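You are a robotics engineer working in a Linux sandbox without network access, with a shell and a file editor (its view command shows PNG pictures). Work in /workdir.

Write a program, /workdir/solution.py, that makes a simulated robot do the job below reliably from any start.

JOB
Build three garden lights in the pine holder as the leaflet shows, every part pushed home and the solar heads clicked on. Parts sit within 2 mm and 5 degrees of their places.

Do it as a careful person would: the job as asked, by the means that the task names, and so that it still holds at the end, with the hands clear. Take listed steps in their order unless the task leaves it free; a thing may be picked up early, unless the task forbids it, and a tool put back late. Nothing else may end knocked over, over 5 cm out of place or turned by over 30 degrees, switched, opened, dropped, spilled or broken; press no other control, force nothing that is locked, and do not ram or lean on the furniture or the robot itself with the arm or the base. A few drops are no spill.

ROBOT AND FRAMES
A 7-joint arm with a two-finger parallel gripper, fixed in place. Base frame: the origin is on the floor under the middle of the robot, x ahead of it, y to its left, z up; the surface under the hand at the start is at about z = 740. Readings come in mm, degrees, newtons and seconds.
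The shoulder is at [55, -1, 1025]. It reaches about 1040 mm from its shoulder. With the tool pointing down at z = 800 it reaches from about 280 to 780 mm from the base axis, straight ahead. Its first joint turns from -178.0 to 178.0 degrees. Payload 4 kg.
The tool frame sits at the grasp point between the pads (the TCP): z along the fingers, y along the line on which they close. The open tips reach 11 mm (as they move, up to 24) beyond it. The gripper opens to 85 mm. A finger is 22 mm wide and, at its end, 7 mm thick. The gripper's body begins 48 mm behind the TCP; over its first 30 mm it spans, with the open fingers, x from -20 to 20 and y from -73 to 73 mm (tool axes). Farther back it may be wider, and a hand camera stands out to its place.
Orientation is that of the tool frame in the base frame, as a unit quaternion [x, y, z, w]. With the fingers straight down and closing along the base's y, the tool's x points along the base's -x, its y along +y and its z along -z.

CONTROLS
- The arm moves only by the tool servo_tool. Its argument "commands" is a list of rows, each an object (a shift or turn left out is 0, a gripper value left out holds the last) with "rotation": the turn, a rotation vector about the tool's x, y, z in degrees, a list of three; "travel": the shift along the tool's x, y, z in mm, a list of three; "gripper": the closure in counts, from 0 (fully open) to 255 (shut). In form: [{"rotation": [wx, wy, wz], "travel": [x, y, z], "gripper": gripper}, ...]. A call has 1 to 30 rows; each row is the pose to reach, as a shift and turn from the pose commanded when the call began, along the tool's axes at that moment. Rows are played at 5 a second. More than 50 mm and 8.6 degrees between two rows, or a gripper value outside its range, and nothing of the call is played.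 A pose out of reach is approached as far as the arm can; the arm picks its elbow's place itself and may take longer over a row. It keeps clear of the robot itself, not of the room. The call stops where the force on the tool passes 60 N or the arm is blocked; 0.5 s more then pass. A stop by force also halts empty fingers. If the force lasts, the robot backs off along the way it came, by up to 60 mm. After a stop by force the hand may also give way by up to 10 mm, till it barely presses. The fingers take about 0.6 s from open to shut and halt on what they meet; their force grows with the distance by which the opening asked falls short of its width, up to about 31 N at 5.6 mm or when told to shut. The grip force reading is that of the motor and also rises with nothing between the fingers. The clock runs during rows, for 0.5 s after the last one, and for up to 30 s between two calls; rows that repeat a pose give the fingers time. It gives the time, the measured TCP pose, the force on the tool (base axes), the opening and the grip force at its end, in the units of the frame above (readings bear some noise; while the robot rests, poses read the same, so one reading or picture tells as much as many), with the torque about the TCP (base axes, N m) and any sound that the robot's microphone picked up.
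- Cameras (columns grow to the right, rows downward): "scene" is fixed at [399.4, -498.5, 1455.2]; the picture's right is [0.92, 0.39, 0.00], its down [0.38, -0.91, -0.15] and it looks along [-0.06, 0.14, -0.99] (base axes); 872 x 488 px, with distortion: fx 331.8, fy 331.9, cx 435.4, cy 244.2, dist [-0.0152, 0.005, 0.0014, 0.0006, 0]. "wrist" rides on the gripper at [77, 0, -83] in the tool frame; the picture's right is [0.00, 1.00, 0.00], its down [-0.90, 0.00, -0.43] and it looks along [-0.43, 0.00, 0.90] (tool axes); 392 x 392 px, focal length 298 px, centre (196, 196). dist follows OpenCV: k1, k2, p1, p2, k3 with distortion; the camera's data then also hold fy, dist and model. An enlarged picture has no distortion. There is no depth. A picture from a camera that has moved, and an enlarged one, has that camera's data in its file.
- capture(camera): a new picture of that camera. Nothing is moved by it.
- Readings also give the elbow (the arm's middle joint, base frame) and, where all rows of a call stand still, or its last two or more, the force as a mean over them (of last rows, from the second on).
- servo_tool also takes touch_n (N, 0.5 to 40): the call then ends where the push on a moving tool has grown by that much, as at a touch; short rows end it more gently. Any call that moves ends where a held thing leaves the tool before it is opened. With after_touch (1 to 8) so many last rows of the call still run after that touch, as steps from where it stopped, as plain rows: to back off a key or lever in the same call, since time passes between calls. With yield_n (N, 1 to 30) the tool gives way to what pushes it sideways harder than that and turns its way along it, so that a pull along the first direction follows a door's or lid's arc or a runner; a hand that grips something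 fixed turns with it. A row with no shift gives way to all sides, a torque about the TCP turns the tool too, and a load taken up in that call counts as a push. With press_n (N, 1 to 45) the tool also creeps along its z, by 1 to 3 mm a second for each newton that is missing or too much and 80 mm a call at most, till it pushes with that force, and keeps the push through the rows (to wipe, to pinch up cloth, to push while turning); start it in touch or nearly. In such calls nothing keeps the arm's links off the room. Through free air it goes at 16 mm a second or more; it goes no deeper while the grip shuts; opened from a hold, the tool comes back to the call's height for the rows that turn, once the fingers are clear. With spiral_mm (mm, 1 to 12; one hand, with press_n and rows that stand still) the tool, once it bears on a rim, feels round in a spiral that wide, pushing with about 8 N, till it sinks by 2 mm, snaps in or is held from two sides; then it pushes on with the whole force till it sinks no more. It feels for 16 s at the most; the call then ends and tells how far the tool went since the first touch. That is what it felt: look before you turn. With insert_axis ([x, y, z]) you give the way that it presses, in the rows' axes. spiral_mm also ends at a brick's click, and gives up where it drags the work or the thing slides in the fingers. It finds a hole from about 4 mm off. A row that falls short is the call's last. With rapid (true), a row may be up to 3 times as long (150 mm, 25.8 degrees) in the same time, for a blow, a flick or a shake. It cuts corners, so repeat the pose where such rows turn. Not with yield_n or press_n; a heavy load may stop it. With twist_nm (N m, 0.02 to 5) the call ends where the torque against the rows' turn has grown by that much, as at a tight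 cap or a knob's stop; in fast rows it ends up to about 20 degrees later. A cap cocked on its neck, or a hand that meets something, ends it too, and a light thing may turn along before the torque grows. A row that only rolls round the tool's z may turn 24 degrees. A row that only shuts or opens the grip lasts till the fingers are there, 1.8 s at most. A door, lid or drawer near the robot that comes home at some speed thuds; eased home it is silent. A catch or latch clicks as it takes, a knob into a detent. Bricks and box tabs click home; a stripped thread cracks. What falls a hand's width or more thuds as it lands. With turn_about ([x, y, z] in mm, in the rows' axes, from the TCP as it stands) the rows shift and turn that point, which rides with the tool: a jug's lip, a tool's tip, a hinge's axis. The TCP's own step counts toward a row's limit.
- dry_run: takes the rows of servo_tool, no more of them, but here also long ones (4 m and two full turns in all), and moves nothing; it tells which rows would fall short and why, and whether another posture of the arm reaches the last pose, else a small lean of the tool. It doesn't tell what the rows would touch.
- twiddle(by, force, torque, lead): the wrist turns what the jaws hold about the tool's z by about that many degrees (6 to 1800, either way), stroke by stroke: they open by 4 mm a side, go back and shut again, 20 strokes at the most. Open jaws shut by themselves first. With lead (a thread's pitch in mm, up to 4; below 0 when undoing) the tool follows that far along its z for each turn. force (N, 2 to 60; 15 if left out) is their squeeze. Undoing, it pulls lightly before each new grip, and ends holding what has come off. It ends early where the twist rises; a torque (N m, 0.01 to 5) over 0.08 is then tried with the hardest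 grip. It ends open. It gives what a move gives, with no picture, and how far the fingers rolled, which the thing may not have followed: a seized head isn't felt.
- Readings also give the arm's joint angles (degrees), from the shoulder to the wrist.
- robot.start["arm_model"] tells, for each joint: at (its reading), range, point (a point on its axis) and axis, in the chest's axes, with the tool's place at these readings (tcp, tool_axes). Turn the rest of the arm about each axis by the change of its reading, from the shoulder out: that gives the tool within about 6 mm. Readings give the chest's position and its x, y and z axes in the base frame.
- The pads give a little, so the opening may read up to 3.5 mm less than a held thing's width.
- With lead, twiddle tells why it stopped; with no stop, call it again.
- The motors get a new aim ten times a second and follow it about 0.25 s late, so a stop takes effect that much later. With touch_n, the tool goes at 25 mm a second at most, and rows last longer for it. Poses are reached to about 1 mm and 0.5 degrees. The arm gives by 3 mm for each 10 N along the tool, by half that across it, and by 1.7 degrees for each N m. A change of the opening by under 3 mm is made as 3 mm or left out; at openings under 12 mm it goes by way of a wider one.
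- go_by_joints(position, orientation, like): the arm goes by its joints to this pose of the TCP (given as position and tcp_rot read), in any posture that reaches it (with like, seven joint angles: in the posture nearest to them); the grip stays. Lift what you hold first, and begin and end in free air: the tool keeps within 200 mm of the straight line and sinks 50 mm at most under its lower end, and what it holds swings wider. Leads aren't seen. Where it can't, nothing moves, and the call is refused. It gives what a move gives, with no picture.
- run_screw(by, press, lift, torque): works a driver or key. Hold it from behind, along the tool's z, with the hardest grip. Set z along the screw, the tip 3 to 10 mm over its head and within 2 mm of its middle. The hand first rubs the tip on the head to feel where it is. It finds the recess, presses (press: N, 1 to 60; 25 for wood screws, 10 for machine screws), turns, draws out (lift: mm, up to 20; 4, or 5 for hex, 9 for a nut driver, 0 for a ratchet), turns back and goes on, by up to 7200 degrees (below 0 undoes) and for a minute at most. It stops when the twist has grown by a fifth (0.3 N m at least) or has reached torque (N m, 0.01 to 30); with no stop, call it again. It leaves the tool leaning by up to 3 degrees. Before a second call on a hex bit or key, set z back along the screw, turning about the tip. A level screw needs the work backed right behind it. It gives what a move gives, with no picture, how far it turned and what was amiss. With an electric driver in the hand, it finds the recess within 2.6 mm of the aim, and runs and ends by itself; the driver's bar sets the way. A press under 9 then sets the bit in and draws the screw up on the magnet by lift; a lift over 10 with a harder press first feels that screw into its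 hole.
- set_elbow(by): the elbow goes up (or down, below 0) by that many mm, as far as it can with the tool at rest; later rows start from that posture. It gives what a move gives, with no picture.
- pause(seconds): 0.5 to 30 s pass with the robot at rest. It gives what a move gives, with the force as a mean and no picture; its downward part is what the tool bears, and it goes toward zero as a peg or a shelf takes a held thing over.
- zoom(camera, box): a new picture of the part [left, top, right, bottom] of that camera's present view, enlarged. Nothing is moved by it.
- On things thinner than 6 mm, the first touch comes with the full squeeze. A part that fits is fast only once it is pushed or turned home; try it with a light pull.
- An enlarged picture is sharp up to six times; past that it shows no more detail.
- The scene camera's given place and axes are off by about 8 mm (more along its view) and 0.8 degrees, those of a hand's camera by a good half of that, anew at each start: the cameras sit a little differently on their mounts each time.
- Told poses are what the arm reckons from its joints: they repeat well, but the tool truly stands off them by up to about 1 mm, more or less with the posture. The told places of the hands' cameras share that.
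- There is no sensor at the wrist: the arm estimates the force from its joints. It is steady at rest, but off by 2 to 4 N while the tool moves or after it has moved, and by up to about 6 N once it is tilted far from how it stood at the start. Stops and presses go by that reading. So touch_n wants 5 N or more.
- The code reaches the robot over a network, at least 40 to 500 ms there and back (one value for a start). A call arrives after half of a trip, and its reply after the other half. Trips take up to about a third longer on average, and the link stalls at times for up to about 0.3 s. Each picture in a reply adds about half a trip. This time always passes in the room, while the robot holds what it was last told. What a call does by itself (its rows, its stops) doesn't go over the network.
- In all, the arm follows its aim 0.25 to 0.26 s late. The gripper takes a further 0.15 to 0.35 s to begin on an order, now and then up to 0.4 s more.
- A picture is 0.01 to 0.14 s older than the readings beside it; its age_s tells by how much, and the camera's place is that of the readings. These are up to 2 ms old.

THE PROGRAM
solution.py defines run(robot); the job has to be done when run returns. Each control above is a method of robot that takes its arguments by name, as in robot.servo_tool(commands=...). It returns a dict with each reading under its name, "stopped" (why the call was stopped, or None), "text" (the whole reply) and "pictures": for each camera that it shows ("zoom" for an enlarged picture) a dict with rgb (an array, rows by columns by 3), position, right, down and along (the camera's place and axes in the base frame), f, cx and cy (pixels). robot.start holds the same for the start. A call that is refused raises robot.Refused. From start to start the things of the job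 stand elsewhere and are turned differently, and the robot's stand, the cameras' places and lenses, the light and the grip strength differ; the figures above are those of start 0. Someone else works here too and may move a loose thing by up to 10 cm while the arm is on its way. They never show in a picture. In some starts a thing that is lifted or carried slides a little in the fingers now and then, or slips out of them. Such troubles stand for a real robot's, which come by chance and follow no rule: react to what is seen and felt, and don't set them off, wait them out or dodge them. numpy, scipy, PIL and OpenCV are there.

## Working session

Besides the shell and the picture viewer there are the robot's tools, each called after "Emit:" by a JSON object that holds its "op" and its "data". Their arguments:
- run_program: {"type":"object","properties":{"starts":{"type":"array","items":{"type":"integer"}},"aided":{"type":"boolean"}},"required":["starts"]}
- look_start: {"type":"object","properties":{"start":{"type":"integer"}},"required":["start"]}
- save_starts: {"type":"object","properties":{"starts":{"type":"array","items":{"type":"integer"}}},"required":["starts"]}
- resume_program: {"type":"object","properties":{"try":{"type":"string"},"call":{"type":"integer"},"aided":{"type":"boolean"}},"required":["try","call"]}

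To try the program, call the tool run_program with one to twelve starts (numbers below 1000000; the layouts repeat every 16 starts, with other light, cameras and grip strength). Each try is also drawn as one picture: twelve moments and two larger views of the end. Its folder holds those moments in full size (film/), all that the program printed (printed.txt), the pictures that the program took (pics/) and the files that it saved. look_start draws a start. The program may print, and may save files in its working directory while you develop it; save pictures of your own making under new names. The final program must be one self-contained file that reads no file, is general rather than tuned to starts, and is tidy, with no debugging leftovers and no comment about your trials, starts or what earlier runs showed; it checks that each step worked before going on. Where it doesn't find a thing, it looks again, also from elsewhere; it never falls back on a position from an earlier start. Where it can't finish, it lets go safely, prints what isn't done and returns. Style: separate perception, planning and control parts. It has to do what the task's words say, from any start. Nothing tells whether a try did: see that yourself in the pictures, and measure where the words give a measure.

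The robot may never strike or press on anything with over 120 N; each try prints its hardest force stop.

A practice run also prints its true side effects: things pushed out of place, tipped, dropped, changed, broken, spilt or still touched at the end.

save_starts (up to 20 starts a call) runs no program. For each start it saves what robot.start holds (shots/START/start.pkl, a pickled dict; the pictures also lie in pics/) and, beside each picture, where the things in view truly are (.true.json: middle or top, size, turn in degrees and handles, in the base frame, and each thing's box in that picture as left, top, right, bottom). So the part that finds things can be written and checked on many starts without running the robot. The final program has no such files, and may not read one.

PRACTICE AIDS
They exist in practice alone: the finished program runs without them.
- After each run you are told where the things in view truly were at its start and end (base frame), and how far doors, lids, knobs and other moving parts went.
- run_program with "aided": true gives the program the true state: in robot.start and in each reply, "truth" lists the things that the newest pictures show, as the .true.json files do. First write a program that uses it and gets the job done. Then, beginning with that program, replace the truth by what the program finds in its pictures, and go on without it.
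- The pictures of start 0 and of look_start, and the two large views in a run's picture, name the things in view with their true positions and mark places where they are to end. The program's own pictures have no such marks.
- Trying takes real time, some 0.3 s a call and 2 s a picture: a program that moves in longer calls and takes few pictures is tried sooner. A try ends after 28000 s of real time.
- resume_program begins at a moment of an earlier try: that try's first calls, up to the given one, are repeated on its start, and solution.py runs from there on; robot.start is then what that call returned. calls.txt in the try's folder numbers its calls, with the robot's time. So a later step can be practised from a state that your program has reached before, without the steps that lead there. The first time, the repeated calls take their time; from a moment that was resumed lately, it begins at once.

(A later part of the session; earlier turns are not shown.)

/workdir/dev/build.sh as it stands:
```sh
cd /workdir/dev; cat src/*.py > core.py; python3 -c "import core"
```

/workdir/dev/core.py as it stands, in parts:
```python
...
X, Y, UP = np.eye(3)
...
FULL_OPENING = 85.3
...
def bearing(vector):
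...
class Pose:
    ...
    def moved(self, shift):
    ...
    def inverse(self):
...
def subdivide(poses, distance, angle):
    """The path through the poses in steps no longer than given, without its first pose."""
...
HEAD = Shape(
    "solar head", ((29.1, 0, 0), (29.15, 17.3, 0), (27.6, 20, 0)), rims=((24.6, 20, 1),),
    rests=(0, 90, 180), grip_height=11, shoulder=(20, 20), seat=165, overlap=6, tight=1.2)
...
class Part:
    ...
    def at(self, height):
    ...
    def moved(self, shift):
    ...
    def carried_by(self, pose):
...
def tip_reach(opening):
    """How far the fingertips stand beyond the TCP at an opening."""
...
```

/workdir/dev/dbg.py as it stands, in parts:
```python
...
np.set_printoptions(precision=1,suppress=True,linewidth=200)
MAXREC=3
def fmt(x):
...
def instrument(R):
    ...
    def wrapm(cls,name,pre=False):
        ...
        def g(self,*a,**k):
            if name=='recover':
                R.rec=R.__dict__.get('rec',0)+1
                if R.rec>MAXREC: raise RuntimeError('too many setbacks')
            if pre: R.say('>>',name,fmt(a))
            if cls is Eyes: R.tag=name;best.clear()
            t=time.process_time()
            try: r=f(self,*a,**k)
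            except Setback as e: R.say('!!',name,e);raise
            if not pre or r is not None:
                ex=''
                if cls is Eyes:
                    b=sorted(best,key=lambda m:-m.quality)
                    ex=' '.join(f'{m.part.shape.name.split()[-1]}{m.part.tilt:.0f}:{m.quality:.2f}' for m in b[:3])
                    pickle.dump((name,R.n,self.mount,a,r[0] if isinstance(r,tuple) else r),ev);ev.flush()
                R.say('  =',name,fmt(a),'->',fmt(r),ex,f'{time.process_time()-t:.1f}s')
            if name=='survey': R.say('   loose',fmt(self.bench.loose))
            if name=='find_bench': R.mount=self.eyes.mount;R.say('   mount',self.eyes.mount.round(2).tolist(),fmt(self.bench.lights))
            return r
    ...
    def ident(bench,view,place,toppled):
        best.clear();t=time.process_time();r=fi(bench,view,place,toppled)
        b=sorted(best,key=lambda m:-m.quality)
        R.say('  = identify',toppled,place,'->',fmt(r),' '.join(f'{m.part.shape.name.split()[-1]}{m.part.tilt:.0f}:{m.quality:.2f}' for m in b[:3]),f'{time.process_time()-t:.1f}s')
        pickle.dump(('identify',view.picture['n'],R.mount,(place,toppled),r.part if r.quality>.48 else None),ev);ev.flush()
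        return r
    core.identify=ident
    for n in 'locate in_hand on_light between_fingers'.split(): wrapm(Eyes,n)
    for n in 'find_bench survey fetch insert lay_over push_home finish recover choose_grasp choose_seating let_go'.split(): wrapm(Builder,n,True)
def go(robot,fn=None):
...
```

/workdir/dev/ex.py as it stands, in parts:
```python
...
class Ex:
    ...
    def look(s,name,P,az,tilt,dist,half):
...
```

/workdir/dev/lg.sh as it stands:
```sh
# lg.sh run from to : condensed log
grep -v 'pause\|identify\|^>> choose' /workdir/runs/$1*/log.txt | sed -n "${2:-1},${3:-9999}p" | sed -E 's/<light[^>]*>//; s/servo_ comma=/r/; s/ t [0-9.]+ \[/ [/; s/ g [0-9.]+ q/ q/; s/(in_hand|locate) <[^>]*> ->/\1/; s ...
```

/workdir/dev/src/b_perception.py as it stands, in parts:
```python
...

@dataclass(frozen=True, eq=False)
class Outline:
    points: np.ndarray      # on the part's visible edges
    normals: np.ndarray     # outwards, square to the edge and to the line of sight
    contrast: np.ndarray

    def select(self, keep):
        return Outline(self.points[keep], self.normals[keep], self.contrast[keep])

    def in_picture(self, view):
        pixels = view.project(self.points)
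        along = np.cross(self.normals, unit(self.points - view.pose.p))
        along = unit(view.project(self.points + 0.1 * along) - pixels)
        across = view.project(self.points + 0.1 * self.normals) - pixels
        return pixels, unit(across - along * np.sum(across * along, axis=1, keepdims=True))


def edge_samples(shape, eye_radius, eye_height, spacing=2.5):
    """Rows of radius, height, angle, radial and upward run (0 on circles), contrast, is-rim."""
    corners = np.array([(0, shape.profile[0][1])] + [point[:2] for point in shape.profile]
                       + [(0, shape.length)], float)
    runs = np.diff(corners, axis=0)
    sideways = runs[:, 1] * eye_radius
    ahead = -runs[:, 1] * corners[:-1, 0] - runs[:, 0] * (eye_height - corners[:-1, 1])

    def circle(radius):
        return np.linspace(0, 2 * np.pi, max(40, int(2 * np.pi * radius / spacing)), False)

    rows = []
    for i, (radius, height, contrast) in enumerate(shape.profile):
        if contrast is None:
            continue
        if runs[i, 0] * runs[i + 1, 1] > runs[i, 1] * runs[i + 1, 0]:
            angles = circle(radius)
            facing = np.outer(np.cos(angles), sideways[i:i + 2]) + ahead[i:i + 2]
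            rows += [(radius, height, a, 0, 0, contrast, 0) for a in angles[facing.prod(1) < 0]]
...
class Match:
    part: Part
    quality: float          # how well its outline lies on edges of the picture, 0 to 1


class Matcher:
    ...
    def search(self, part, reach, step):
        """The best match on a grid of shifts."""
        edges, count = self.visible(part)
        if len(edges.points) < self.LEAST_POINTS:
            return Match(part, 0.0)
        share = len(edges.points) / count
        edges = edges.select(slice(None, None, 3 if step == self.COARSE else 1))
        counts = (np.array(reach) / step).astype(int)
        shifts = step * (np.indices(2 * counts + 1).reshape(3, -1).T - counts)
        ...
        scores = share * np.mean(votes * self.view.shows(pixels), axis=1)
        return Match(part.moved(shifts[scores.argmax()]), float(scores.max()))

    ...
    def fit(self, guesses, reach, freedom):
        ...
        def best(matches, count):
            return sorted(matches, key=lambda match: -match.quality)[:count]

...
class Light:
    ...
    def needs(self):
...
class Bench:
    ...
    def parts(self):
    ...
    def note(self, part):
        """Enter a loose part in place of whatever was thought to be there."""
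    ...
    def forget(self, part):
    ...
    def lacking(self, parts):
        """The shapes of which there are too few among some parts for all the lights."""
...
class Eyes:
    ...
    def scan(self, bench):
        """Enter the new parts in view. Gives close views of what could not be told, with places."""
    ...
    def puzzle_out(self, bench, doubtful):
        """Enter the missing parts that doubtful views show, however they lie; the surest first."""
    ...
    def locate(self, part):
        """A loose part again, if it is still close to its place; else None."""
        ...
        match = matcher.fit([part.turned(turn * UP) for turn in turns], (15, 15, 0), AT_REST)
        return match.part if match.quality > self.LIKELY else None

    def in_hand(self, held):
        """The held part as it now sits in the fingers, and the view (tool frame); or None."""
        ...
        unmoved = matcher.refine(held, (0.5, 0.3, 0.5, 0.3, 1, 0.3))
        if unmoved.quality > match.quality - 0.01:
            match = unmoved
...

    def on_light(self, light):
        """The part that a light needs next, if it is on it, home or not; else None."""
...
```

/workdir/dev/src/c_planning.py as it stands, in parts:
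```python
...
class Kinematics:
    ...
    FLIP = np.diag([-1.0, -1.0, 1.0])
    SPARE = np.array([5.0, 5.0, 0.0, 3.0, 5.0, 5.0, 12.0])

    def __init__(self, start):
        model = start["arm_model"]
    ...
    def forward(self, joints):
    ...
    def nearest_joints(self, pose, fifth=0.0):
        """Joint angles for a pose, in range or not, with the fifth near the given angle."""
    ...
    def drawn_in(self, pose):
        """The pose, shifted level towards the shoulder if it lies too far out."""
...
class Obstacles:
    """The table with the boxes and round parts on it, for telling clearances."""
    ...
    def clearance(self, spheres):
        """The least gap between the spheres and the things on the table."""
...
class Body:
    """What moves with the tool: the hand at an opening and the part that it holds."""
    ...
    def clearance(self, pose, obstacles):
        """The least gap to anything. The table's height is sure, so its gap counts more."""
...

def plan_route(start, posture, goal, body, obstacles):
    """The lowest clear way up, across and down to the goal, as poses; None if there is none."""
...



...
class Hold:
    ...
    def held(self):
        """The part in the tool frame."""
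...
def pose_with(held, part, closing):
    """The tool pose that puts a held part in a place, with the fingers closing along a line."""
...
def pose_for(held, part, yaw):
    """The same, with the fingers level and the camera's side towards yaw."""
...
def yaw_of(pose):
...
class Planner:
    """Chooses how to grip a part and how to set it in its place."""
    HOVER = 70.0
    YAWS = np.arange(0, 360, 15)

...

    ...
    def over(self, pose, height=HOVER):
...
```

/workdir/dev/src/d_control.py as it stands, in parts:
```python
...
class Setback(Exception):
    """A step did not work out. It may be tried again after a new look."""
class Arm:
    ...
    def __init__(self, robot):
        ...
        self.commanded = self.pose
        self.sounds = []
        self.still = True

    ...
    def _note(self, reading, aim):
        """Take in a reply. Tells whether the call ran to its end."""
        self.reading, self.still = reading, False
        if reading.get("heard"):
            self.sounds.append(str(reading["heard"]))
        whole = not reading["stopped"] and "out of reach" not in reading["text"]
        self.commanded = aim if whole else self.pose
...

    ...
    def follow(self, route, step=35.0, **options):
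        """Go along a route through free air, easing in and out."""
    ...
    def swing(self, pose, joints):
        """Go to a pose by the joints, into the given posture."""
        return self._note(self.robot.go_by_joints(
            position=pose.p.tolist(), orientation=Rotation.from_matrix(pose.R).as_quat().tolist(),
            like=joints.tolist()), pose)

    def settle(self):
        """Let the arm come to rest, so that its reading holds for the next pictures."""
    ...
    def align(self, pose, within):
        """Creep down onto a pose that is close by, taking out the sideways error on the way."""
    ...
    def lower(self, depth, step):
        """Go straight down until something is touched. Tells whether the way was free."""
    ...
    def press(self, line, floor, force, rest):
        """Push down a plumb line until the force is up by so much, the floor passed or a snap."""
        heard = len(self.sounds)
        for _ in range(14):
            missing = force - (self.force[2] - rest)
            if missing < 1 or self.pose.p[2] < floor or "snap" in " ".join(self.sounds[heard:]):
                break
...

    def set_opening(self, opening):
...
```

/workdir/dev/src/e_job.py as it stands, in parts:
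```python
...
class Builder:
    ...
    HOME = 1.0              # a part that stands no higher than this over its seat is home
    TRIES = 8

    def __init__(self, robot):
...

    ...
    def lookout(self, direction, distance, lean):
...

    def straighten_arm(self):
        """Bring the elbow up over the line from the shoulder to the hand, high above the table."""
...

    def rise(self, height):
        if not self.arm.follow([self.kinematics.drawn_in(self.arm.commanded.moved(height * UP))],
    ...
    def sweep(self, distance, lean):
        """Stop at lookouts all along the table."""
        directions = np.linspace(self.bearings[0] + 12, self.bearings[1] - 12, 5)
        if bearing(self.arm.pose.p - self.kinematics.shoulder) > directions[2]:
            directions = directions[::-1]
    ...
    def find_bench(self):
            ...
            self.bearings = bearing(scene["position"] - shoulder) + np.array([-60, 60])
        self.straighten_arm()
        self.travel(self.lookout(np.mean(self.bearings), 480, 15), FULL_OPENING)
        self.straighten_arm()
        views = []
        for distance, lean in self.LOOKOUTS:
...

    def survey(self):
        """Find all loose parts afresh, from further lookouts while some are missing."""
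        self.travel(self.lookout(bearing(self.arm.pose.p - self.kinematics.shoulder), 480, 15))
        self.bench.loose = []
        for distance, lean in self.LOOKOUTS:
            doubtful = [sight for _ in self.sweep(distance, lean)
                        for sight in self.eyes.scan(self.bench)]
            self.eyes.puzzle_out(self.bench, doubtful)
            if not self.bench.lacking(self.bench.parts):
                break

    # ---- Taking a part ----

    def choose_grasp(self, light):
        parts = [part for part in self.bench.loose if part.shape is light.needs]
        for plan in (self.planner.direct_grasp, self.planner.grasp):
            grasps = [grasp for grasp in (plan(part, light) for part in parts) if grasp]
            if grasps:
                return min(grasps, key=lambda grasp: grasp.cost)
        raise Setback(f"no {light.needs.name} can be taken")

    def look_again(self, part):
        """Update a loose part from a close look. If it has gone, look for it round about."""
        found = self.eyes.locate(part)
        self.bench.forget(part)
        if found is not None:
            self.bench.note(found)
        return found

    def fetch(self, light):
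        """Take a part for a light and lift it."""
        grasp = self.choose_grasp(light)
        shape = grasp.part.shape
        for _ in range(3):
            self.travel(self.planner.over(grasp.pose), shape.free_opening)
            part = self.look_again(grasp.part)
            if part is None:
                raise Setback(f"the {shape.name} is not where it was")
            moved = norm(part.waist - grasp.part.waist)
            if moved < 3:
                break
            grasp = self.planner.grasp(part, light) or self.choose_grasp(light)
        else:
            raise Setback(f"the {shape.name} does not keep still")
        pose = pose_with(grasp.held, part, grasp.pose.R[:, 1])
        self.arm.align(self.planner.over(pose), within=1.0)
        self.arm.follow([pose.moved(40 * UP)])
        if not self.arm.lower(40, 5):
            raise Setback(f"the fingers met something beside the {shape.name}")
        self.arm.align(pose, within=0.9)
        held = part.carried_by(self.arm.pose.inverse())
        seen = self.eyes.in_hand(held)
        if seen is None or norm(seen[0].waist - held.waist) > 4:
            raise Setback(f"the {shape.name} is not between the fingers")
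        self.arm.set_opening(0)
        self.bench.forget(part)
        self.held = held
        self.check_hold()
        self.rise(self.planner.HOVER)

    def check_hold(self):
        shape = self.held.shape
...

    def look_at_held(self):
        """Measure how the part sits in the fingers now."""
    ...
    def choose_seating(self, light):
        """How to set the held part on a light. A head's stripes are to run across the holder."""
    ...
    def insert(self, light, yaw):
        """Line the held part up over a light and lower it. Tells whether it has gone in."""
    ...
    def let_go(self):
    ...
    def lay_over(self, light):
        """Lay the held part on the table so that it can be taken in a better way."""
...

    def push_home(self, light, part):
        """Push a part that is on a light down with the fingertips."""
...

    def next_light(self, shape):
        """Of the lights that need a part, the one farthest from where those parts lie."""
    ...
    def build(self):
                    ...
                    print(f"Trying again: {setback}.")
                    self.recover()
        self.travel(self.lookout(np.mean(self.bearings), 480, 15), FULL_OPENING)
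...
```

View /tmp/m.png

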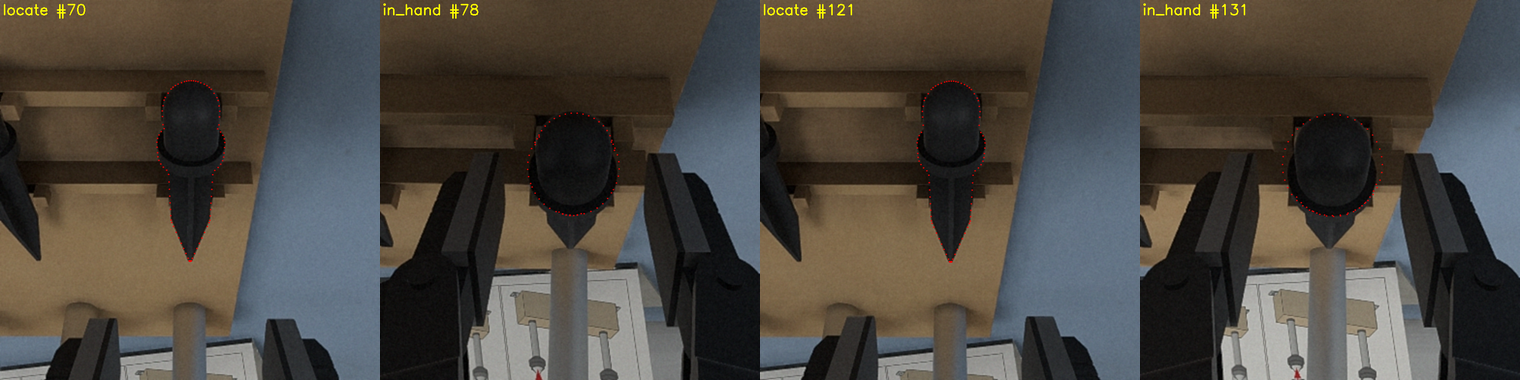

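```bash
cd /workdir/dev && grep -h -B1 go_by ../runs/01[0-3]*/log.txt | cut -c1-170 | head -14; sh lg.sh 013_start0 330 400
```

```text
>> find_bench 
#2 go_by_ t 6.4 [125.0, -475.1, 1169.8] F [-1.3, 1.9, -0.3] o 85.3 g 0.1 q [-84, 12, -2, 72, 1, 81, -1]  
#3 servo_ comma=11 t 9.3 [371.7, -365.2, 1169.5] F [0.1, 0.7, 1.7] o 85.3 g 0.0 q [-60, 13, -14, 72, 4, 81, -3]  
#4 go_by_ t 10.7 [372.2, -364.8, 1169.9] F [-0.7, 2.1, 0.4] o 85.3 g 0.1 q [-50, 12, -1, 72, 0, 81, 0]  
--
>> find_bench 
#2 go_by_ t 6.4 [125.0, -475.1, 1169.8] F [-1.3, 1.9, -0.3] o 85.3 g 0.1 q [-84, 12, -2, 72, 1, 81, -1]  
#3 servo_ comma=11 t 9.3 [371.7, -365.2, 1169.5] F [0.1, 0.7, 1.7] o 85.3 g 0.0 q [-60, 13, -14, 72, 4, 81, -3]  
#4 go_by_ t 10.7 [372.2, -364.8, 1169.9] F [-0.7, 2.1, 0.4] o 85.3 g 0.1 q [-50, 12, -1, 72, 0, 81, 0]  
--
>> find_bench 
#2 go_by_ t 7.5 [309.8, 410.2, 1170.1] F [-1.3, 0.2, -0.5] o 85.2 g 0.0 q [61, 12, 3, 72, -1, 81, 1]  
#3 servo_ comma=7 t 9.6 [405.4, 333.2, 1170.5] F [-0.1, 0.3, -1.6] o 85.2 g 0.1 q [50, 12, 8, 72, -2, 81, 2]  
#4 go_by_ t 10.7 [405.1, 333.6, 1170.4] F [-0.2, -0.7, -1.3] o 85.2 g 0.1 q [44, 12, 0, 72, 0, 81, 0]  
#383 r3 [469.8,-385.0,991.1] F [-1.1,1.9,16.2] o 49.9 q [-23,40,42,66,-26,82,16] 
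#384 r3 [470.1,-385.3,988.6] F [-0.3,3.3,19.0] o 49.9 q [-23,40,41,66,-26,82,16] 
#385 r3 [471.1,-385.9,988.4] F [-1.0,3.9,22.5] o 49.9 q [-23,40,41,66,-26,81,16] 
#386 r3 [470.7,-385.8,988.1] F [-0.1,3.6,24.5] o 49.9 q [-23,40,41,67,-26,80,16] 
#387 r3 [470.1,-385.4,986.7] F [-0.9,3.4,22.8] o 49.9 q [-23,40,41,67,-26,80,16] 
#388 r2 [470.1,-385.5,987.0] F [-0.7,-1.7,2.1] o 49.9 q [-23,40,41,66,-26,82,15] 
 = insert -45.00000000000003 -> True 0.5s
>> let_go 
#389 r3 [470.0,-385.4,987.0] F [-1.4,-1.3,1.6] o 68.9 q [-23,40,41,66,-26,82,15] 
#390 r7 [470.1,-385.7,1057.1] F [-0.2,1.4,-1.1] o 68.9 q [-26,39,41,55,-24,93,13] 
>> finish False
 = on_light -> <lens m[ 470.7 -385.1 964. ] t0.4 y-24> lens0:0.70 0.3s
>> fetch 
 = choose_grasp -> <hold c3 <[ 135.9 -704.1 787.1] yaw-90 lean7> <lens m[ 135.8 -705.1 762.5] t0.3 y-32>> 0.3s
#393 r20 [136.4,-704.1,857.2] F [-1.8,1.7,0.1] o 68.9 q [-71,64,43,44,-39,76,9] 
 = locate <lens m[ 137. -704.7 762.6] t0.2 y-14> lens0:0.78 0.1s
#396 r4 [137.3,-703.8,827.0] F [-0.4,1.5,1.7] o 68.9 q [-69,65,44,47,-41,72,11] 
#397 r10 touch=7.0 [137.0,-704.0,786.9] F [-0.8,2.3,0.6] o 68.9 q [-69,68,43,49,-42,68,12] 
 = in_hand <lens m[-2.4 -0.1 24.4] t172.9 y-1> lens173:0.78 0.2s
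#400 r3 [136.9,-704.1,787.3] F [-1.4,1.6,0.9] o 50.7 q [-69,68,43,49,-42,68,12] 
#401 r7 [136.9,-703.9,857.4] F [1.3,1.5,-0.1] o 50.7 q [-70,63,43,45,-40,75,10] 
 = in_hand <lens m[-2.4 0. 24.4] t172.8 y-2> lens170:0.69 0.2s
 = choose_seating -> <hold c0 <[ 392.2 -462.6 988.1] yaw-60 lean7> <lens m[ 392.6 -463.2 963.5] t0.0 y-28>> 0.3s
>> insert -60.0
#404 r19 [391.9,-462.2,1040.3] F [-2.5,0.6,-0.6] o 50.7 q [-31,36,46,66,-26,81,12] 
 = in_hand <lens m[-2.3 0.1 24.4] t172.9 y-2> lens173:0.74 0.2s
#407 r3 [392.1,-462.8,1035.0] F [-0.1,1.4,1.2] o 50.7 q [-31,35,46,68,-26,79,12] 
#409 r2 [392.8,-462.7,1030.7] F [-0.4,0.3,0.4] o 50.7 q [-31,36,45,68,-26,78,12] 
#411 r2 [391.4,-462.4,1028.4] F [-0.5,3.0,2.4] o 50.7 q [-31,36,45,68,-26,79,13] 
#413 r2 [392.4,-462.6,1027.8] F [-0.2,2.4,1.3] o 50.7 q [-31,36,45,68,-26,79,12] 
#415 r20 touch=7.0 [393.5,-463.3,993.7] F [-0.8,1.6,7.7] o 50.7 q [-30,37,44,72,-27,73,13] 
#416 r3 [392.5,-462.6,993.5] F [-1.5,1.8,11.5] o 50.7 q [-30,37,44,73,-27,72,14] 
#417 r3 [392.5,-463.2,992.8] F [-1.8,1.3,16.8] o 50.7 q [-30,37,44,74,-27,72,14] 
#418 r3 [392.8,-462.9,990.4] F [-1.6,1.0,15.6] o 50.7 q [-30,37,44,74,-27,72,14] 
#419 r3 [392.0,-462.9,987.8] F [-1.3,3.3,17.7] o 50.7 q [-30,37,44,74,-27,71,14] 
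#420 r3 [392.2,-463.0,986.9] F [-1.9,3.4,20.2] o 50.4 q [-30,37,44,75,-27,71,14] 
#421 r3 [392.6,-463.6,985.8] F [-2.4,3.7,22.9] o 50.4 q [-30,37,44,75,-27,70,14] 
#422 r2 [392.9,-463.8,986.1] F [-0.3,2.4,0.4] o 50.4 q [-30,37,44,74,-27,72,14] 
 = insert -60.0 -> True 0.4s
>> let_go 
#423 r3 [392.6,-463.8,986.0] F [-0.9,2.2,-0.8] o 69.2 q [-30,38,45,74,-28,72,14] 
#424 r7 [392.0,-463.7,1056.5] F [0.5,1.1,-0.2] o 69.2 q [-31,35,46,64,-26,83,11] 
>> finish False
 = on_light -> <lens m[ 392.6 -463.2 963.6] t0.2 y-162> lens0:0.68 0.3s
>> fetch 
 = choose_grasp -> <hold c28 <[ 311.6 -443.1 786.3] yaw-60 lean28> <lens m[ 313.6 -446.4 762.5] t0.0 y171>> 0.2s
#427 r12 [311.9,-442.7,856.0] F [1.3,1.9,-0.5] o 69.2 q [-51,28,13,121,-61,7,60] 
 = locate <lens m[ 314.2 -446.1 762.7] t0.0 y-123> lens0:0.89 0.1s
#430 r4 [312.4,-443.1,826.5] F [0.1,1.7,0.2] o 69.2 q [-66,33,-7,121,-62,-4,64] 
#431 r10 touch=7.0 [312.3,-443.2,786.4] F [1.0,3.4,-0.1] o 69.2 q [-77,41,-22,122,-54,-16,60] 
 = in_hand <lens m[-8.2 0. 22.4] t151.8 y0> lens152:0.90 0.2s
#434 r3 [312.3,-443.3,786.7] F [1.3,3.5,0.1] o 49.9 q [-77,41,-22,122,-54,-16,60] 
#435 r7 [312.8,-442.9,857.2] F [0.4,3.1,-1.4] o 49.9 q [-48,28,17,120,-62,10,60] 
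 = in_hand <lens m[-8.2 -0.1 22.6] t151.7 y0> lens151:0.84 0.2s
 = choose_seating -> <hold c4 <[ 312.6 -538.6 987.3] yaw-60 lean28> <lens m[ 314.3 -541.6 963.5] t0.0 y136>> 0.2s
>> insert -60.0
#438 r11 [311.6,-539.0,1038.6] F [1.7,2.3,-1.2] o 49.9 q [-34,26,49,90,-35,49,33] 
 = in_hand <lens m[-8.1 -0. 22.6] t151.9 y0> lens154:0.70 0.2s
#441 r3 [312.8,-538.5,1034.1] F [0.6,2.0,1.9] o 49.9 q [-34,26,48,90,-36,48,34] 
#443 r2 [312.7,-538.5,1030.5] F [1.3,2.6,1.9] o 49.9 q [-35,26,48,90,-36,48,34] 
#445 r2 [312.3,-538.8,1026.7] F [-0.5,2.5,1.4] o 49.9 q [-35,26,48,91,-36,47,34] 
#447 r20 touch=7.0 [312.5,-539.1,992.7] F [0.4,2.0,5.6] o 49.9 q [-36,28,47,95,-41,42,39] 
#448 r3 [312.2,-539.8,992.7] F [0.1,2.1,10.0] o 49.9 q [-36,28,46,95,-41,42,39] 
#449 r3 [312.4,-539.5,992.3] F [-0.5,1.3,14.0] o 49.9 q [-36,28,46,96,-41,41,39] 
#450 r3 [312.9,-539.8,991.6] F [0.2,2.9,17.3] o 49.9 q [-36,28,46,96,-42,41,39] 
#451 r3 [312.6,-538.7,988.3] F [0.9,2.7,17.4] o 49.9 q [-36,28,46,96,-42,40,40] 
#452 r3 [311.8,-538.8,987.1] F [1.2,2.7,21.0] o 49.9 q [-36,28,45,96,-42,40,40] 
#453 r3 [312.5,-539.3,987.0] F [1.8,2.4,24.3] o 49.9 q [-36,28,45,96,-42,40,40] 
#454 r3 [312.6,-539.6,987.0] F [2.0,2.5,25.6] o 49.9 q [-36,28,45,96,-42,40,40] 
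#455 r3 [312.0,-539.6,986.9] F [3.0,2.5,26.6] o 49.9 q [-36,28,45,97,-42,39,40] 
#456 r2 [312.0,-539.7,987.5] F [2.3,1.5,2.4] o 49.9 q [-36,29,46,95,-41,42,39] 
```

```bash
cd /workdir/dev && python3 - <<'E'
p='src/c_planning.py';s=open(p).read()
a=s.index("def plan_route(");b=s.index("@dataclass(frozen=True, eq=False)\nclass Hold")
s=s[:a]+'''@dataclass(frozen=True, eq=False)
class Route:
    rise: list              # poses
    across: np.ndarray      # joint angles
    fall: list              # poses


def plan_route(start, posture, goal, body, obstacles):
    """The lowest clear way up, across by the joints and down to the goal; or None."""
    kinematics = body.kinematics
    ends = min(body.clearance(start, obstacles), body.clearance(goal, obstacles))
    low, high = sorted((start.p[2], goal.p[2]))
    best, best_gap = None, min(ends, 5.0) - 2.0
    for height in np.arange(low, max(high, 1160) + 1, 35):
        rise, fall = ([kinematics.drawn_in(end.moved(lift * UP))
                       for lift in np.linspace(0, height - end.p[2], 6)[1:] if lift > 0]
                      for end in (start, goal))
        first, last = posture, kinematics.nearest_joints(goal)
        for pose in [start] + rise:
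            first = kinematics.nearest_joints(pose, 0.5 * first[4])
        for pose in fall:
            last = kinematics.nearest_joints(pose, 0.5 * last[4])
        fall = fall[::-1] + [goal]
        swing = np.linspace(first, last, int(np.abs(last - first).max() / 6) + 2)
        way = [start] + rise + [kinematics.forward(joints) for joints in swing[1:-1]] + fall
        gap = min(body.clearance(pose, obstacles) for pose in subdivide(way, 25, 8))
        if gap > best_gap:
            legs = int(np.max(np.abs(last - first) / kinematics.LONGEST_SWING)) + 1
            best, best_gap = Route(rise, np.linspace(first, last, legs + 1)[1:], fall), gap
        if gap >= min(ends, 25.0) - 2.0:
            break
    return best


'''+s[b:]
s=s.replace('''    SPARE = np.array([5.0, 5.0, 0.0, 3.0, 5.0, 5.0, 12.0])
''','''    SPARE = np.array([5.0, 5.0, 0.0, 3.0, 5.0, 5.0, 12.0])
    LONGEST_SWING = np.array([50.0, 50.0, 50.0, 60.0, 70.0, 70.0, 120.0])
''')
s=s.replace("HOVER = 70.0","HOVER = 80.0")
open(p,'w').write(s)

p='src/b_perception.py';s=open(p).read()
s=s.replace('''    quality: float          # how well its outline lies on edges of the picture, 0 to 1
''','''    quality: float          # how well its outline lies on edges of the picture, 0 to 1
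    points: int = 0         # how many points of the outline this rests on
''')
s=s.replace("return Match(part.moved(shifts[scores.argmax()]), float(scores.max()))","return Match(part.moved(shifts[scores.argmax()]), float(scores.max()), count)")
s=s.replace("return sorted(matches, key=lambda match: -match.quality)[:count]","return sorted(matches, key=lambda match: -match.quality * sqrt(match.points))[:count]")
s=s.replace("if unmoved.quality > match.quality - 0.01:","if unmoved.quality > 0.9 * match.quality:")
s=s.replace("return match.part if match.quality > self.LIKELY else None\n\n    def in_hand","return match.part if match.quality > 0.42 else None\n\n    def in_hand")
open(p,'w').write(s)

p='src/d_control.py';s=open(p).read()
s=s.replace('''        """Go to a pose by the joints, into the given posture."""
        return self._note(self.robot.go_by_joints(
            position=pose.p.tolist(), orientation=Rotation.from_matrix(pose.R).as_quat().tolist(),
            like=joints.tolist()), pose)
''','''        """Go to a pose by the joints, into the given posture; by rows if that is refused."""
        try:
            reading = self.robot.go_by_joints(
                position=pose.p.tolist(), like=joints.tolist(),
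                orientation=Rotation.from_matrix(pose.R).as_quat().tolist())
        except self.robot.Refused:
            return self.follow([pose])
        return self._note(reading, pose)
''')
open(p,'w').write(s)

p='src/e_job.py';s=open(p).read()
a=s.index("    def straighten_arm(");b=s.index("    def rise(")
s=s[:a]+'''    def direction_of(self, place):
        return bearing(place - self.kinematics.shoulder)

    def travel(self, goal, opening=None):
        """Go to a pose by a clear route, and there change the opening if one is given."""
        obstacles = self.planner.obstacles() if self.planner else Obstacles([], [])
        body = Body(self.kinematics, max(self.arm.opening, opening or 0), self.held)
        route = plan_route(self.arm.pose, self.arm.joints, goal, body, obstacles)
        if route is None:
            raise Setback("there is no clear way")
        arrived = not route.rise or self.arm.follow(route.rise)
        for joints in route.across:
            arrived = arrived and self.arm.swing(self.kinematics.forward(joints), joints)
        if len(route.fall) > 1 or (opening is not None and abs(opening - self.arm.opening) > 3):
            arrived = arrived and self.arm.follow(route.fall, opening=opening)
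        if not arrived:
            raise Setback("the arm was stopped on its way")

'''+s[b:]
s=s.replace('''        self.straighten_arm()
        self.travel(self.lookout(np.mean(self.bearings), 480, 15), FULL_OPENING)
        self.straighten_arm()
''','''        ready = self.lookout(self.direction_of(self.arm.pose.p), 480, 15)
        self.arm.swing(ready, self.kinematics.nearest_joints(ready))
''')
s=s.replace("if bearing(self.arm.pose.p - self.kinematics.shoulder) > directions[2]:","if self.direction_of(self.arm.pose.p) > directions[2]:")
a=s.index("    def survey(");b=s.index("    # ---- Taking a part")
s=s[:a]+'''    def survey(self):
        """Find all loose parts afresh, from further lookouts while some are missing."""
        self.travel(self.lookout(self.direction_of(self.arm.pose.p), *self.LOOKOUTS[0]))
        self.bench.loose = []
        for distance, lean in self.LOOKOUTS:
            doubtful = [sight for _ in self.sweep(distance, lean)
                        for sight in self.eyes.scan(self.bench)]
            self.eyes.puzzle_out(self.bench, doubtful)
            if not self.bench.lacking(self.bench.parts):
                break

    def look_round(self, place):
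        """Find the loose parts near a place afresh, and all of them if one is then missing."""
        self.travel(self.lookout(self.direction_of(place), *self.LOOKOUTS[0]), FULL_OPENING)
        self.bench.loose = [part for part in self.bench.loose
                            if norm((part.middle - place)[:2]) > 150]
        self.eyes.puzzle_out(self.bench, self.eyes.scan(self.bench))
        if self.bench.lacking(self.bench.parts):
            self.survey()

'''+s[b:]
a=s.index("    def look_again(");b=s.index("    def look_at_held(")
s=s[:a]+'''    def look_again(self, part):
        """Update a loose part from a close look."""
        found = self.eyes.locate(part)
        if found is None:
            raise Setback(f"the {part.shape.name} is not where it was")
        self.bench.forget(part)
        self.bench.note(found)
        return found

    def fetch(self, light):
        """Take a part for a light and lift it."""
        grasp = self.choose_grasp(light)
        shape = grasp.part.shape
        for _ in range(3):
            self.travel(self.planner.over(grasp.pose), shape.free_opening)
            part = self.look_again(grasp.part)
            if norm(part.waist - grasp.part.waist) < 3:
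                break
            grasp = self.planner.grasp(part, light) or self.choose_grasp(light)
        else:
            raise Setback(f"the {shape.name} does not keep still")
        pose = pose_with(grasp.held, part, grasp.pose.R[:, 1])
        self.arm.follow([pose.moved(45 * UP)])
        self.arm.align(pose.moved(40 * UP), within=1.5)
        if not self.arm.lower(40, 5):
            raise Setback(f"the fingers met something beside the {shape.name}")
        self.arm.align(pose, within=0.9)
        seen = self.look_again(part)
        if norm(seen.waist - part.waist) > 4:
            raise Setback(f"the {shape.name} is not between the fingers")
        self.held = part.carried_by(self.arm.pose.inverse())
        self.bench.forget(seen)
        self.arm.set_opening(0)
        self.check_hold()
        self.rise(self.planner.HOVER)

    def is_holding(self):
        return self.held is not None and self.arm.opening > 8

    def check_hold(self):
        if not self.is_holding():
            raise Setback(f"the {self.held.shape.name} is not in the fingers")

'''+s[b:]
a=s.index("    def push_home(");b=s.index("    def next_light(")
s=s[:a]+'''    def fingertips_on(self, light):
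        """The next part of a light as if held under the fingertips, and the yaw to push it at."""
        opening, height = light.needs.shoulder
        tips = Part(light.needs, (tip_reach(opening) + height) * UP, -UP)
        return tips, yaw_of(self.planner.seating(tips, light).pose)

    def push_home(self, light, part, force):
        """Push a part that is on a light down with the fingertips."""
        tips, yaw = self.fingertips_on(light)
        touching = pose_for(tips, replace(part, axis=UP), yaw)
        self.bench.note(part)
        self.travel(touching.moved(45 * UP), part.shape.shoulder[0])
        self.bench.forget(part)
        self.arm.follow([touching.moved(20 * UP)])
        self.arm.align(touching.moved(self.GAP * UP), within=0.9)
        line, rest = self.arm.pose.p, self.arm.force[2]
        self.arm.lower(self.GAP + 1, 1.5)
        self.arm.press(line, pose_for(tips, light.seat(), yaw).p[2] - 3, force, rest)
        self.rise(self.planner.HOVER - 15)
        self.arm.set_opening(FULL_OPENING)

    def finish(self, light, part):
        """See that the part on a light is home, pushing it if need be, and enter it as done."""
        seat = light.seat()
        shape = seat.shape
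        for pushes, force in enumerate(self.PUSHES + (None,)):
            if part is None:
                raise Setback(f"the {shape.name} is not on the light")
            proud = part.foot[2] - seat.foot[2]
            clicked = shape is not HEAD or self.arm.snapped or force is None
            if proud < self.HOME + 0.25 * pushes and clicked:
                light.parts.append(part.moved(-proud * UP))
                return
            if force is not None:
                self.push_home(light, part, force if shape.tight else force / 3)
                part = self.eyes.on_light(light)
        raise Setback(f"the {shape.name} does not go home")

    def add_part(self, light):
        """Fetch the part that a light needs next and fit it."""
        if self.held is None:
            self.fetch(light)
        seating = self.choose_seating(light)
        self.arm.snapped = False
        if seating.cost < np.inf and self.insert(light, yaw_of(seating.pose)):
            self.let_go()
            self.finish(light, self.eyes.on_light(light))
        else:
            self.lay_over(light)

    def recover(self, light):
        """After a setback, see what the hand holds, what is on the light and how things lie."""
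        self.arm.settle()
        if self.is_holding():
            return
        self.held, place = None, self.arm.pose.p
        self.rise(np.clip(1100 - place[2], 1, self.planner.HOVER))
        if norm((place - light.hole)[:2]) < 70:
            tips, yaw = self.fingertips_on(light)
            lift = light.needs.overlap + 60
            self.travel(pose_for(tips, light.seat(), yaw).moved(lift * UP), FULL_OPENING)
            part = self.eyes.on_light(light)
            if part is not None:
                return self.finish(light, part)
        self.look_round(place)

'''+s[b:]
s=s.replace("self.recover()","self.recover(light)")
s=s.replace("    TRIES = 8\n","    PUSHES = (30, 36, 42)\n    TRIES = 8\n")
open(p,'w').write(s)

p='src/d_control.py';s=open(p).read()
s=s.replace("        self.sounds = []\n","        self.snapped = False\n")
s=s.replace('''        if reading.get("heard"):
            self.sounds.append(str(reading["heard"]))
''','''        self.snapped |= "snap" in str(reading.get("heard"))
''')
s=s.replace('''        heard = len(self.sounds)
''','').replace('''"snap" in " ".join(self.sounds[heard:])''','self.snapped')
open(p,'w').write(s)
p='dbg.py';s=open(p).read()
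s=s.replace("'find_bench survey fetch","'find_bench survey look_round fetch").replace("if name=='survey':","if name in('survey','look_round'):").replace("MAXREC=3","MAXREC=5")
open(p,'w').write(s)
E
sh build.sh; cat > sm.sh <<'E'
# sm.sh runprefix: summary of runs
for d in /workdir/runs/$1*/; do echo "== $(basename $d) parts $(grep -c 'on_light.*-> <' $d/log.txt) snaps $(grep -c snap $d/log.txt) $(grep END $d/log.txt)"; grep -n '!!\|>> push_home\|>> lay_over\|REFUSED\|thud\|Error\|out of reach' $d/log.txt | sed -E 's/<light[^>]*>//; s/ F \[.*q \[[^]]*\]//' | cut -c1-${2:-170}; done
E
```

```text
(no output)
```

Emit:
{"op": "run_program", "data": {"starts": [1,7,8,3], "aided": true}}

```text
start 1: the program ran to its end; ended at 1016 s after 718 calls; force stops 0; side effects: none; picture: runs/014_start1/film.png
truly, at the start (base frame, mm): ground spike middle [61.0, 590.0, 773.0], turned -53.0 degrees; steel stem middle [173.0, 674.0, 802.0], turned -53.0 degrees; reflector base middle [406.0, 143.0, 777.0], turned -137.0 degrees; ribbed lens middle [232.0, 362.0, 762.0], turned -101.0 degrees; ground spike middle [102.0, 534.0, 773.0], turned -53.0 degrees; steel stem middle [215.0, 618.0, 802.0], turned -53.0 degrees; reflector base middle [642.0, 442.0, 777.0], turned -42.0 degrees; ribbed lens middle [475.0, 187.0, 762.0], turned -81.0 degrees; ground spike middle [144.0, 478.0, 773.0], turned -53.0 degrees; steel stem middle [257.0, 562.0, 802.0], turned -53.0 degrees; reflector base middle [887.0, 146.0, 777.0], turned 25.0 degrees; ribbed lens middle [654.0, -93.0, 762.0], turned -54.0 degrees; solar head middle [527.0, 73.0, 750.0], turned 0.0 degrees; solar head middle [396.0, 286.0, 750.0], turned 115.0 degrees; solar head middle [701.0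, -8.0, 750.0], turned 107.0 degrees; parts board middle [147.0, 567.0, 756.0], turned -53.0 degrees
truly, at the end (base frame, mm): ground spike middle [505.0, 279.0, 794.0], turned 121.0 degrees; steel stem middle [350.0, 435.0, 870.0], turned -74.0 degrees; reflector base middle [350.0, 435.0, 935.0], turned -94.0 degrees; ribbed lens middle [350.0, 435.0, 963.0], turned -104.0 degrees; ground spike middle [428.0, 357.0, 794.0], turned 96.0 degrees; steel stem middle [505.0, 279.0, 870.0], turned -102.0 degrees; reflector base middle [428.0, 357.0, 935.0], turned -30.0 degrees; ribbed lens middle [505.0, 279.0, 964.0], turned -67.0 degrees; ground spike middle [350.0, 435.0, 794.0], turned 118.0 degrees; steel stem middle [428.0, 357.0, 870.0], turned -88.0 degrees; reflector base middle [505.0, 279.0, 935.0], turned 54.0 degrees; ribbed lens middle [428.0, 357.0, 963.0], turned 3.0 degrees; solar head middle [428.0, 357.0, 990.0], turned -44.0 degrees; solar head middle [505.0, 280.0, 990.0], turned 136.0 degrees; solar head middle [350.0, 435.0, 990.0], turned 135.0 degrees

start 7: the program ran to its end; ended at 590 s after 417 calls; force stops 0; side effects: none; picture: runs/014_start7/film.png
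truly, at the start (base frame, mm): ground spike middle [552.0, -194.0, 773.0], turned -124.0 degrees; steel stem middle [669.0, -271.0, 802.0], turned -124.0 degrees; reflector base middle [33.0, -841.0, 777.0], turned -105.0 degrees; ribbed lens middle [275.0, -410.0, 762.0], turned 161.0 degrees; ground spike middle [513.0, -252.0, 773.0], turned -124.0 degrees; steel stem middle [631.0, -330.0, 802.0], turned -124.0 degrees; reflector base middle [338.0, -672.0, 777.0], turned 21.0 degrees; ribbed lens middle [171.0, -625.0, 762.0], turned -165.0 degrees; ground spike middle [475.0, -310.0, 773.0], turned -124.0 degrees; steel stem middle [592.0, -388.0, 802.0], turned -124.0 degrees; reflector base middle [376.0, -863.0, 777.0], turned -92.0 degrees; ribbed lens middle [188.0, -449.0, 762.0], turned 114.0 degrees; solar head middle [68.0, -648.0, 750.0], turned 38.0 degrees; solar head middle [131.0, -705.0, 750.0], turned 134.0 degrees; solar head middle [-45.0, -733.0, 750.0], turned 179.0 degrees; parts board middle [560.0, -283.0, 756.0], turned -124.0 degrees
truly, at the end (base frame, mm): steel stem middle [393.0, -533.0, 870.0], turned 176.0 degrees; reflector base middle [470.0, -456.0, 935.0], turned -60.0 degrees; ribbed lens middle [275.0, -410.0, 762.0], turned 161.0 degrees; ground spike middle [315.0, -611.0, 794.0], turned 100.0 degrees; steel stem middle [470.0, -455.0, 870.0], turned -138.0 degrees; reflector base middle [338.0, -672.0, 777.0], turned 21.0 degrees; ribbed lens middle [171.0, -625.0, 762.0], turned -165.0 degrees; steel stem middle [315.0, -611.0, 870.0], turned -167.0 degrees; reflector base middle [393.0, -533.0, 935.0], turned -17.0 degrees; ribbed lens middle [188.0, -449.0, 762.0], turned 114.0 degrees; solar head middle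 [68.0, -648.0, 750.0], turned 38.0 degrees; solar head middle [131.0, -705.0, 750.0], turned 134.0 degrees; solar head middle [-45.0, -733.0, 750.0], turned 179.0 degrees
Trying again: no reflector base can be taken.
Trying again: no reflector base can be taken.
Trying again: no reflector base can be taken.
Trying again: no reflector base can be taken.
Trying again: no reflector base can be taken.
Trying again: no reflector base can be taken.
  File "/workdir/dev/core.py", line 1760, in run
    Builder(robot).build()
    ~~~~~~~~~~~~~~~~~~~~^^
  File "/workdir/dev/core.py", line 1755, in build
    self.recover(light)
    ~~~~~~~~~~~~^^^^^^^
  File "/workdir/dev/dbg.py", line 24, in g
    if R.rec>MAXREC: raise RuntimeError('too many setbacks')
                     ^^^^^^^^^^^^^^^^^^^^^^^^^^^^^^^^^^^^^^^
RuntimeError: too many setbacks

start 8: the program ran to its end; ended at 1097 s after 754 calls; force stops 0; side effects: none; picture: runs/014_start8/film.png
truly, at the start (base frame, mm): ground spike middle [546.0, -98.0, 773.0], turned -119.0 degrees; steel stem middle [668.0, -167.0, 802.0], turned -119.0 degrees; reflector base middle [351.0, -289.0, 777.0], turned 68.0 degrees; ribbed lens middle [494.0, -534.0, 762.0], turned -141.0 degrees; ground spike middle [511.0, -159.0, 773.0], turned -119.0 degrees; steel stem middle [634.0, -228.0, 802.0], turned -119.0 degrees; reflector base middle [97.0, -838.0, 777.0], turned 38.0 degrees; ribbed lens middle [236.0, -328.0, 762.0], turned -70.0 degrees; ground spike middle [477.0, -220.0, 773.0], turned -119.0 degrees; steel stem middle [600.0, -289.0, 802.0], turned -119.0 degrees; reflector base middle [213.0, -777.0, 764.0], turned 118.0 degrees; ribbed lens middle [492.0, -743.0, 762.0], turned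 154.0 degrees; solar head middle [257.0, -439.0, 750.0], turned 37.0 degrees; solar head middle [76.0, -620.0, 750.0], turned -119.0 degrees; solar head middle [-33.0, -747.0, 750.0], turned -61.0 degrees
truly, at the end (base frame, mm): steel stem middle [350.0, -505.0, 870.0], turned -170.0 degrees; reflector base middle [506.0, -349.0, 935.0], turned 67.0 degrees; ribbed lens middle [428.0, -427.0, 964.0], turned -109.0 degrees; ground spike middle [350.0, -505.0, 794.0], turned 125.0 degrees; steel stem middle [427.0, -427.0, 870.0], turned -164.0 degrees; reflector base middle [427.0, -427.0, 935.0], turned 83.0 degrees; ribbed lens middle [506.0, -349.0, 964.0], turned -61.0 degrees; ground spike middle [506.0, -349.0, 794.0], turned -36.0 degrees; steel stem middle [506.0, -349.0, 870.0], turned -124.0 degrees; reflector base middle [350.0, -505.0, 935.0], turned -33.0 degrees; ribbed lens middle [350.0, -505.0, 964.0], turned 155.0 degrees; solar head middle [428.0, -428.0, 990.0], turned 45.0 degrees; solar head middle [507.0, -349.0, 990.0], turned -137.0 degrees; solar head middle [350.0, -506.0, 990.0], turned 46.0 degrees
Trying again: the ribbed lens is not where it was.

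start 3: the program ran to its end; ended at 893 s after 626 calls; force stops 0; side effects: pl stem is still touched; picture: runs/014_start3/film.png
truly, at the start (base frame, mm): ground spike middle [665.0, -54.0, 773.0], turned -130.0 degrees; steel stem middle [773.0, -144.0, 802.0], turned -130.0 degrees; reflector base middle [306.0, -324.0, 777.0], turned -127.0 degrees; ribbed lens middle [271.0, -460.0, 762.0], turned -127.0 degrees; ground spike middle [620.0, -108.0, 773.0], turned -130.0 degrees; steel stem middle [728.0, -198.0, 802.0], turned -130.0 degrees; reflector base middle [296.0, -784.0, 777.0], turned 73.0 degrees; ribbed lens middle [178.0, -431.0, 762.0], turned -133.0 degrees; ground spike middle [576.0, -162.0, 773.0], turned -130.0 degrees; steel stem middle [684.0, -252.0, 802.0], turned -130.0 degrees; reflector base middle [244.0, -570.0, 777.0], turned 133.0 degrees; ribbed lens middle [113.0, -608.0, 762.0], turned 13.0 degrees; solar head middle [549.0, -541.0, 750.0], turned 11.0 degrees; solar head middle [454.0, -589.0, 750.0], turned -29.0 degrees; solar head middle [62.0, -703.0, 750.0], turned 170.0 degrees; parts board middle [663.0, -143.0, 756.0], turned -130.0 degrees
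truly, at the end (base frame, mm): ground spike middle [428.0, -427.0, 794.0], turned 13.0 degrees; steel stem middle [503.0, -351.0, 898.0], turned -157.0 degrees; reflector base middle [306.0, -324.0, 777.0], turned -127.0 degrees; ribbed lens middle [271.0, -460.0, 762.0], turned -127.0 degrees; ground spike middle [506.0, -350.0, 794.0], turned 79.0 degrees; steel stem middle [428.0, -427.0, 870.0], turned -152.0 degrees; reflector base middle [296.0, -784.0, 777.0], turned 73.0 degrees; ribbed lens middle [178.0, -431.0, 762.0], turned -133.0 degrees; steel stem middle [350.0, -505.0, 870.0], turned -168.0 degrees; reflector base middle [244.0, -570.0, 777.0], turned 133.0 degrees; ribbed lens middle [113.0, -608.0, 762.0], turned 13.0 degrees; solar head middle [549.0, -541.0, 750.0], turned 11.0 degrees; solar head middle [454.0, -589.0, 750.0], turned -29.0 degrees; solar head middle [62.0, -703.0, 750.0], turned 170.0 degrees; leaflet middle [789.0, -391.0, 873.0], turned -131.0 degrees; parts board middle [663.0, -143.0, 756.0], turned -130.0 degrees
Trying again: there is no place to lay the steel stem down.
Trying again: there is no place to lay the steel stem down.
Trying again: there is no place to lay the steel stem down.
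Trying again: there is no place to lay the steel stem down.
Trying again: there is no place to lay the steel stem down.
Trying again: there is no place to lay the steel stem down.
  File "/workdir/dev/core.py", line 1760, in run
    Builder(robot).build()
    ~~~~~~~~~~~~~~~~~~~~^^
  File "/workdir/dev/core.py", line 1755, in build
    self.recover(light)
    ~~~~~~~~~~~~^^^^^^^
  File "/workdir/dev/dbg.py", line 24, in g
    if R.rec>MAXREC: raise RuntimeError('too many setbacks')
                     ^^^^^^^^^^^^^^^^^^^^^^^^^^^^^^^^^^^^^^^
RuntimeError: too many setbacks
```

```bash
cd /workdir/dev; sh sm.sh 014
```

```text
== 014_start1 parts 16 snaps 3 END real 729 sim 1016.4
101:>> push_home  <spike m[504.9 279.1 797. ] t0.1 y-121> 10.0
811:#685 go_by_joints {'position': [610.84, 266.77, 1188.71], 'like': [23.08, 5.9, 0.0, 108.35, 87.75, -5.43, -57.81], 'orientation': [0.74, 0.4, 0.55, -0.01]} REFUSED it
813:#687 go_by_joints {'position': [633.76, 129.42, 1090.85], 'like': [18.59, 12.32, 0.0, 100.38, 25.43, 27.04, 12.54], 'orientation': [0.84, 0.39, 0.34, 0.14]} REFUSED i
815:#689 go_by_joints {'position': [503.77, 276.74, 1054.1], 'like': [14.09, 18.75, 0.0, 92.42, -36.89, 59.52, 82.89], 'orientation': [0.73, 0.62, 0.22, -0.19]} REFUSED i
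== 014_start3 parts 5 snaps 0 END real 689 sim 893.2
82:#83 go_by_joints {'position': [693.5, -312.11, 949.62], 'like': [-39.98, 41.55, 0.0, 82.16, -59.51, 38.98, -2.92], 'orientation': [0.68, -0.63, 0.24, -0.31]} REFUSED i
84:#85 go_by_joints {'position': [337.79, -516.45, 939.6], 'like': [-79.73, 62.65, 0.0, 38.48, -37.31, 105.0, -56.51], 'orientation': [-0.35, 0.85, 0.15, 0.36]} REFUSED i
401:>> lay_over 
402:!! lay_over there is no place to lay the steel stem down
463:>> lay_over 
464:!! lay_over there is no place to lay the steel stem down
525:>> lay_over 
526:!! lay_over there is no place to lay the steel stem down
587:>> lay_over 
588:!! lay_over there is no place to lay the steel stem down
647:>> lay_over 
648:!! lay_over there is no place to lay the steel stem down
707:>> lay_over 
708:!! lay_over there is no place to lay the steel stem down
736:    if R.rec>MAXREC: raise RuntimeError('too many setbacks')
738:RuntimeError: too many setbacks
== 014_start7 parts 8 snaps 0 END real 431 sim 589.6
170:#155 go_by_joints {'position': [661.18, -310.66, 1022.06], 'like': [-41.9, 30.84, 0.0, 93.95, -74.16, 34.89, 9.41], 'orientation': [0.63, -0.63, 0.31, -0.32]} REFUSED
172:#157 go_by_joints {'position': [456.64, -463.77, 973.5], 'like': [-71.3, 49.65, 0.0, 62.43, -47.55, 83.51, -66.22], 'orientation': [-0.24, 0.88, 0.11, 0.4]} REFUSED i
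457:!! choose_grasp no reflector base can be taken
458:!! fetch no reflector base can be taken
469:!! choose_grasp no reflector base can be taken
470:!! fetch no reflector base can be taken
480:!! choose_grasp no reflector base can be taken
481:!! fetch no reflector base can be taken
491:!! choose_grasp no reflector base can be taken
492:!! fetch no reflector base can be taken
502:!! choose_grasp no reflector base can be taken
503:!! fetch no reflector base can be taken
513:!! choose_grasp no reflector base can be taken
514:!! fetch no reflector base can be taken
547:    if R.rec>MAXREC: raise RuntimeError('too many setbacks')
549:RuntimeError: too many setbacks
== 014_start8 parts 15 snaps 3 END real 776 sim 1097.1
130:#121 go_by_joints {'position': [706.37, -197.54, 959.32], 'like': [-32.93, 39.32, 0.0, 84.72, -59.49, 44.11, 0.72], 'orientation': [0.74, -0.55, 0.2, -0.34]} REFUSED 
132:#123 go_by_joints {'position': [419.94, -441.5, 939.9], 'like': [-69.32, 64.23, 0.0, 37.48, -38.24, 109.24, -53.22], 'orientation': [-0.46, 0.79, 0.2, 0.36]} REFUSED 
491:>> lay_over 
627:!! fetch the ribbed lens is not where it was
```

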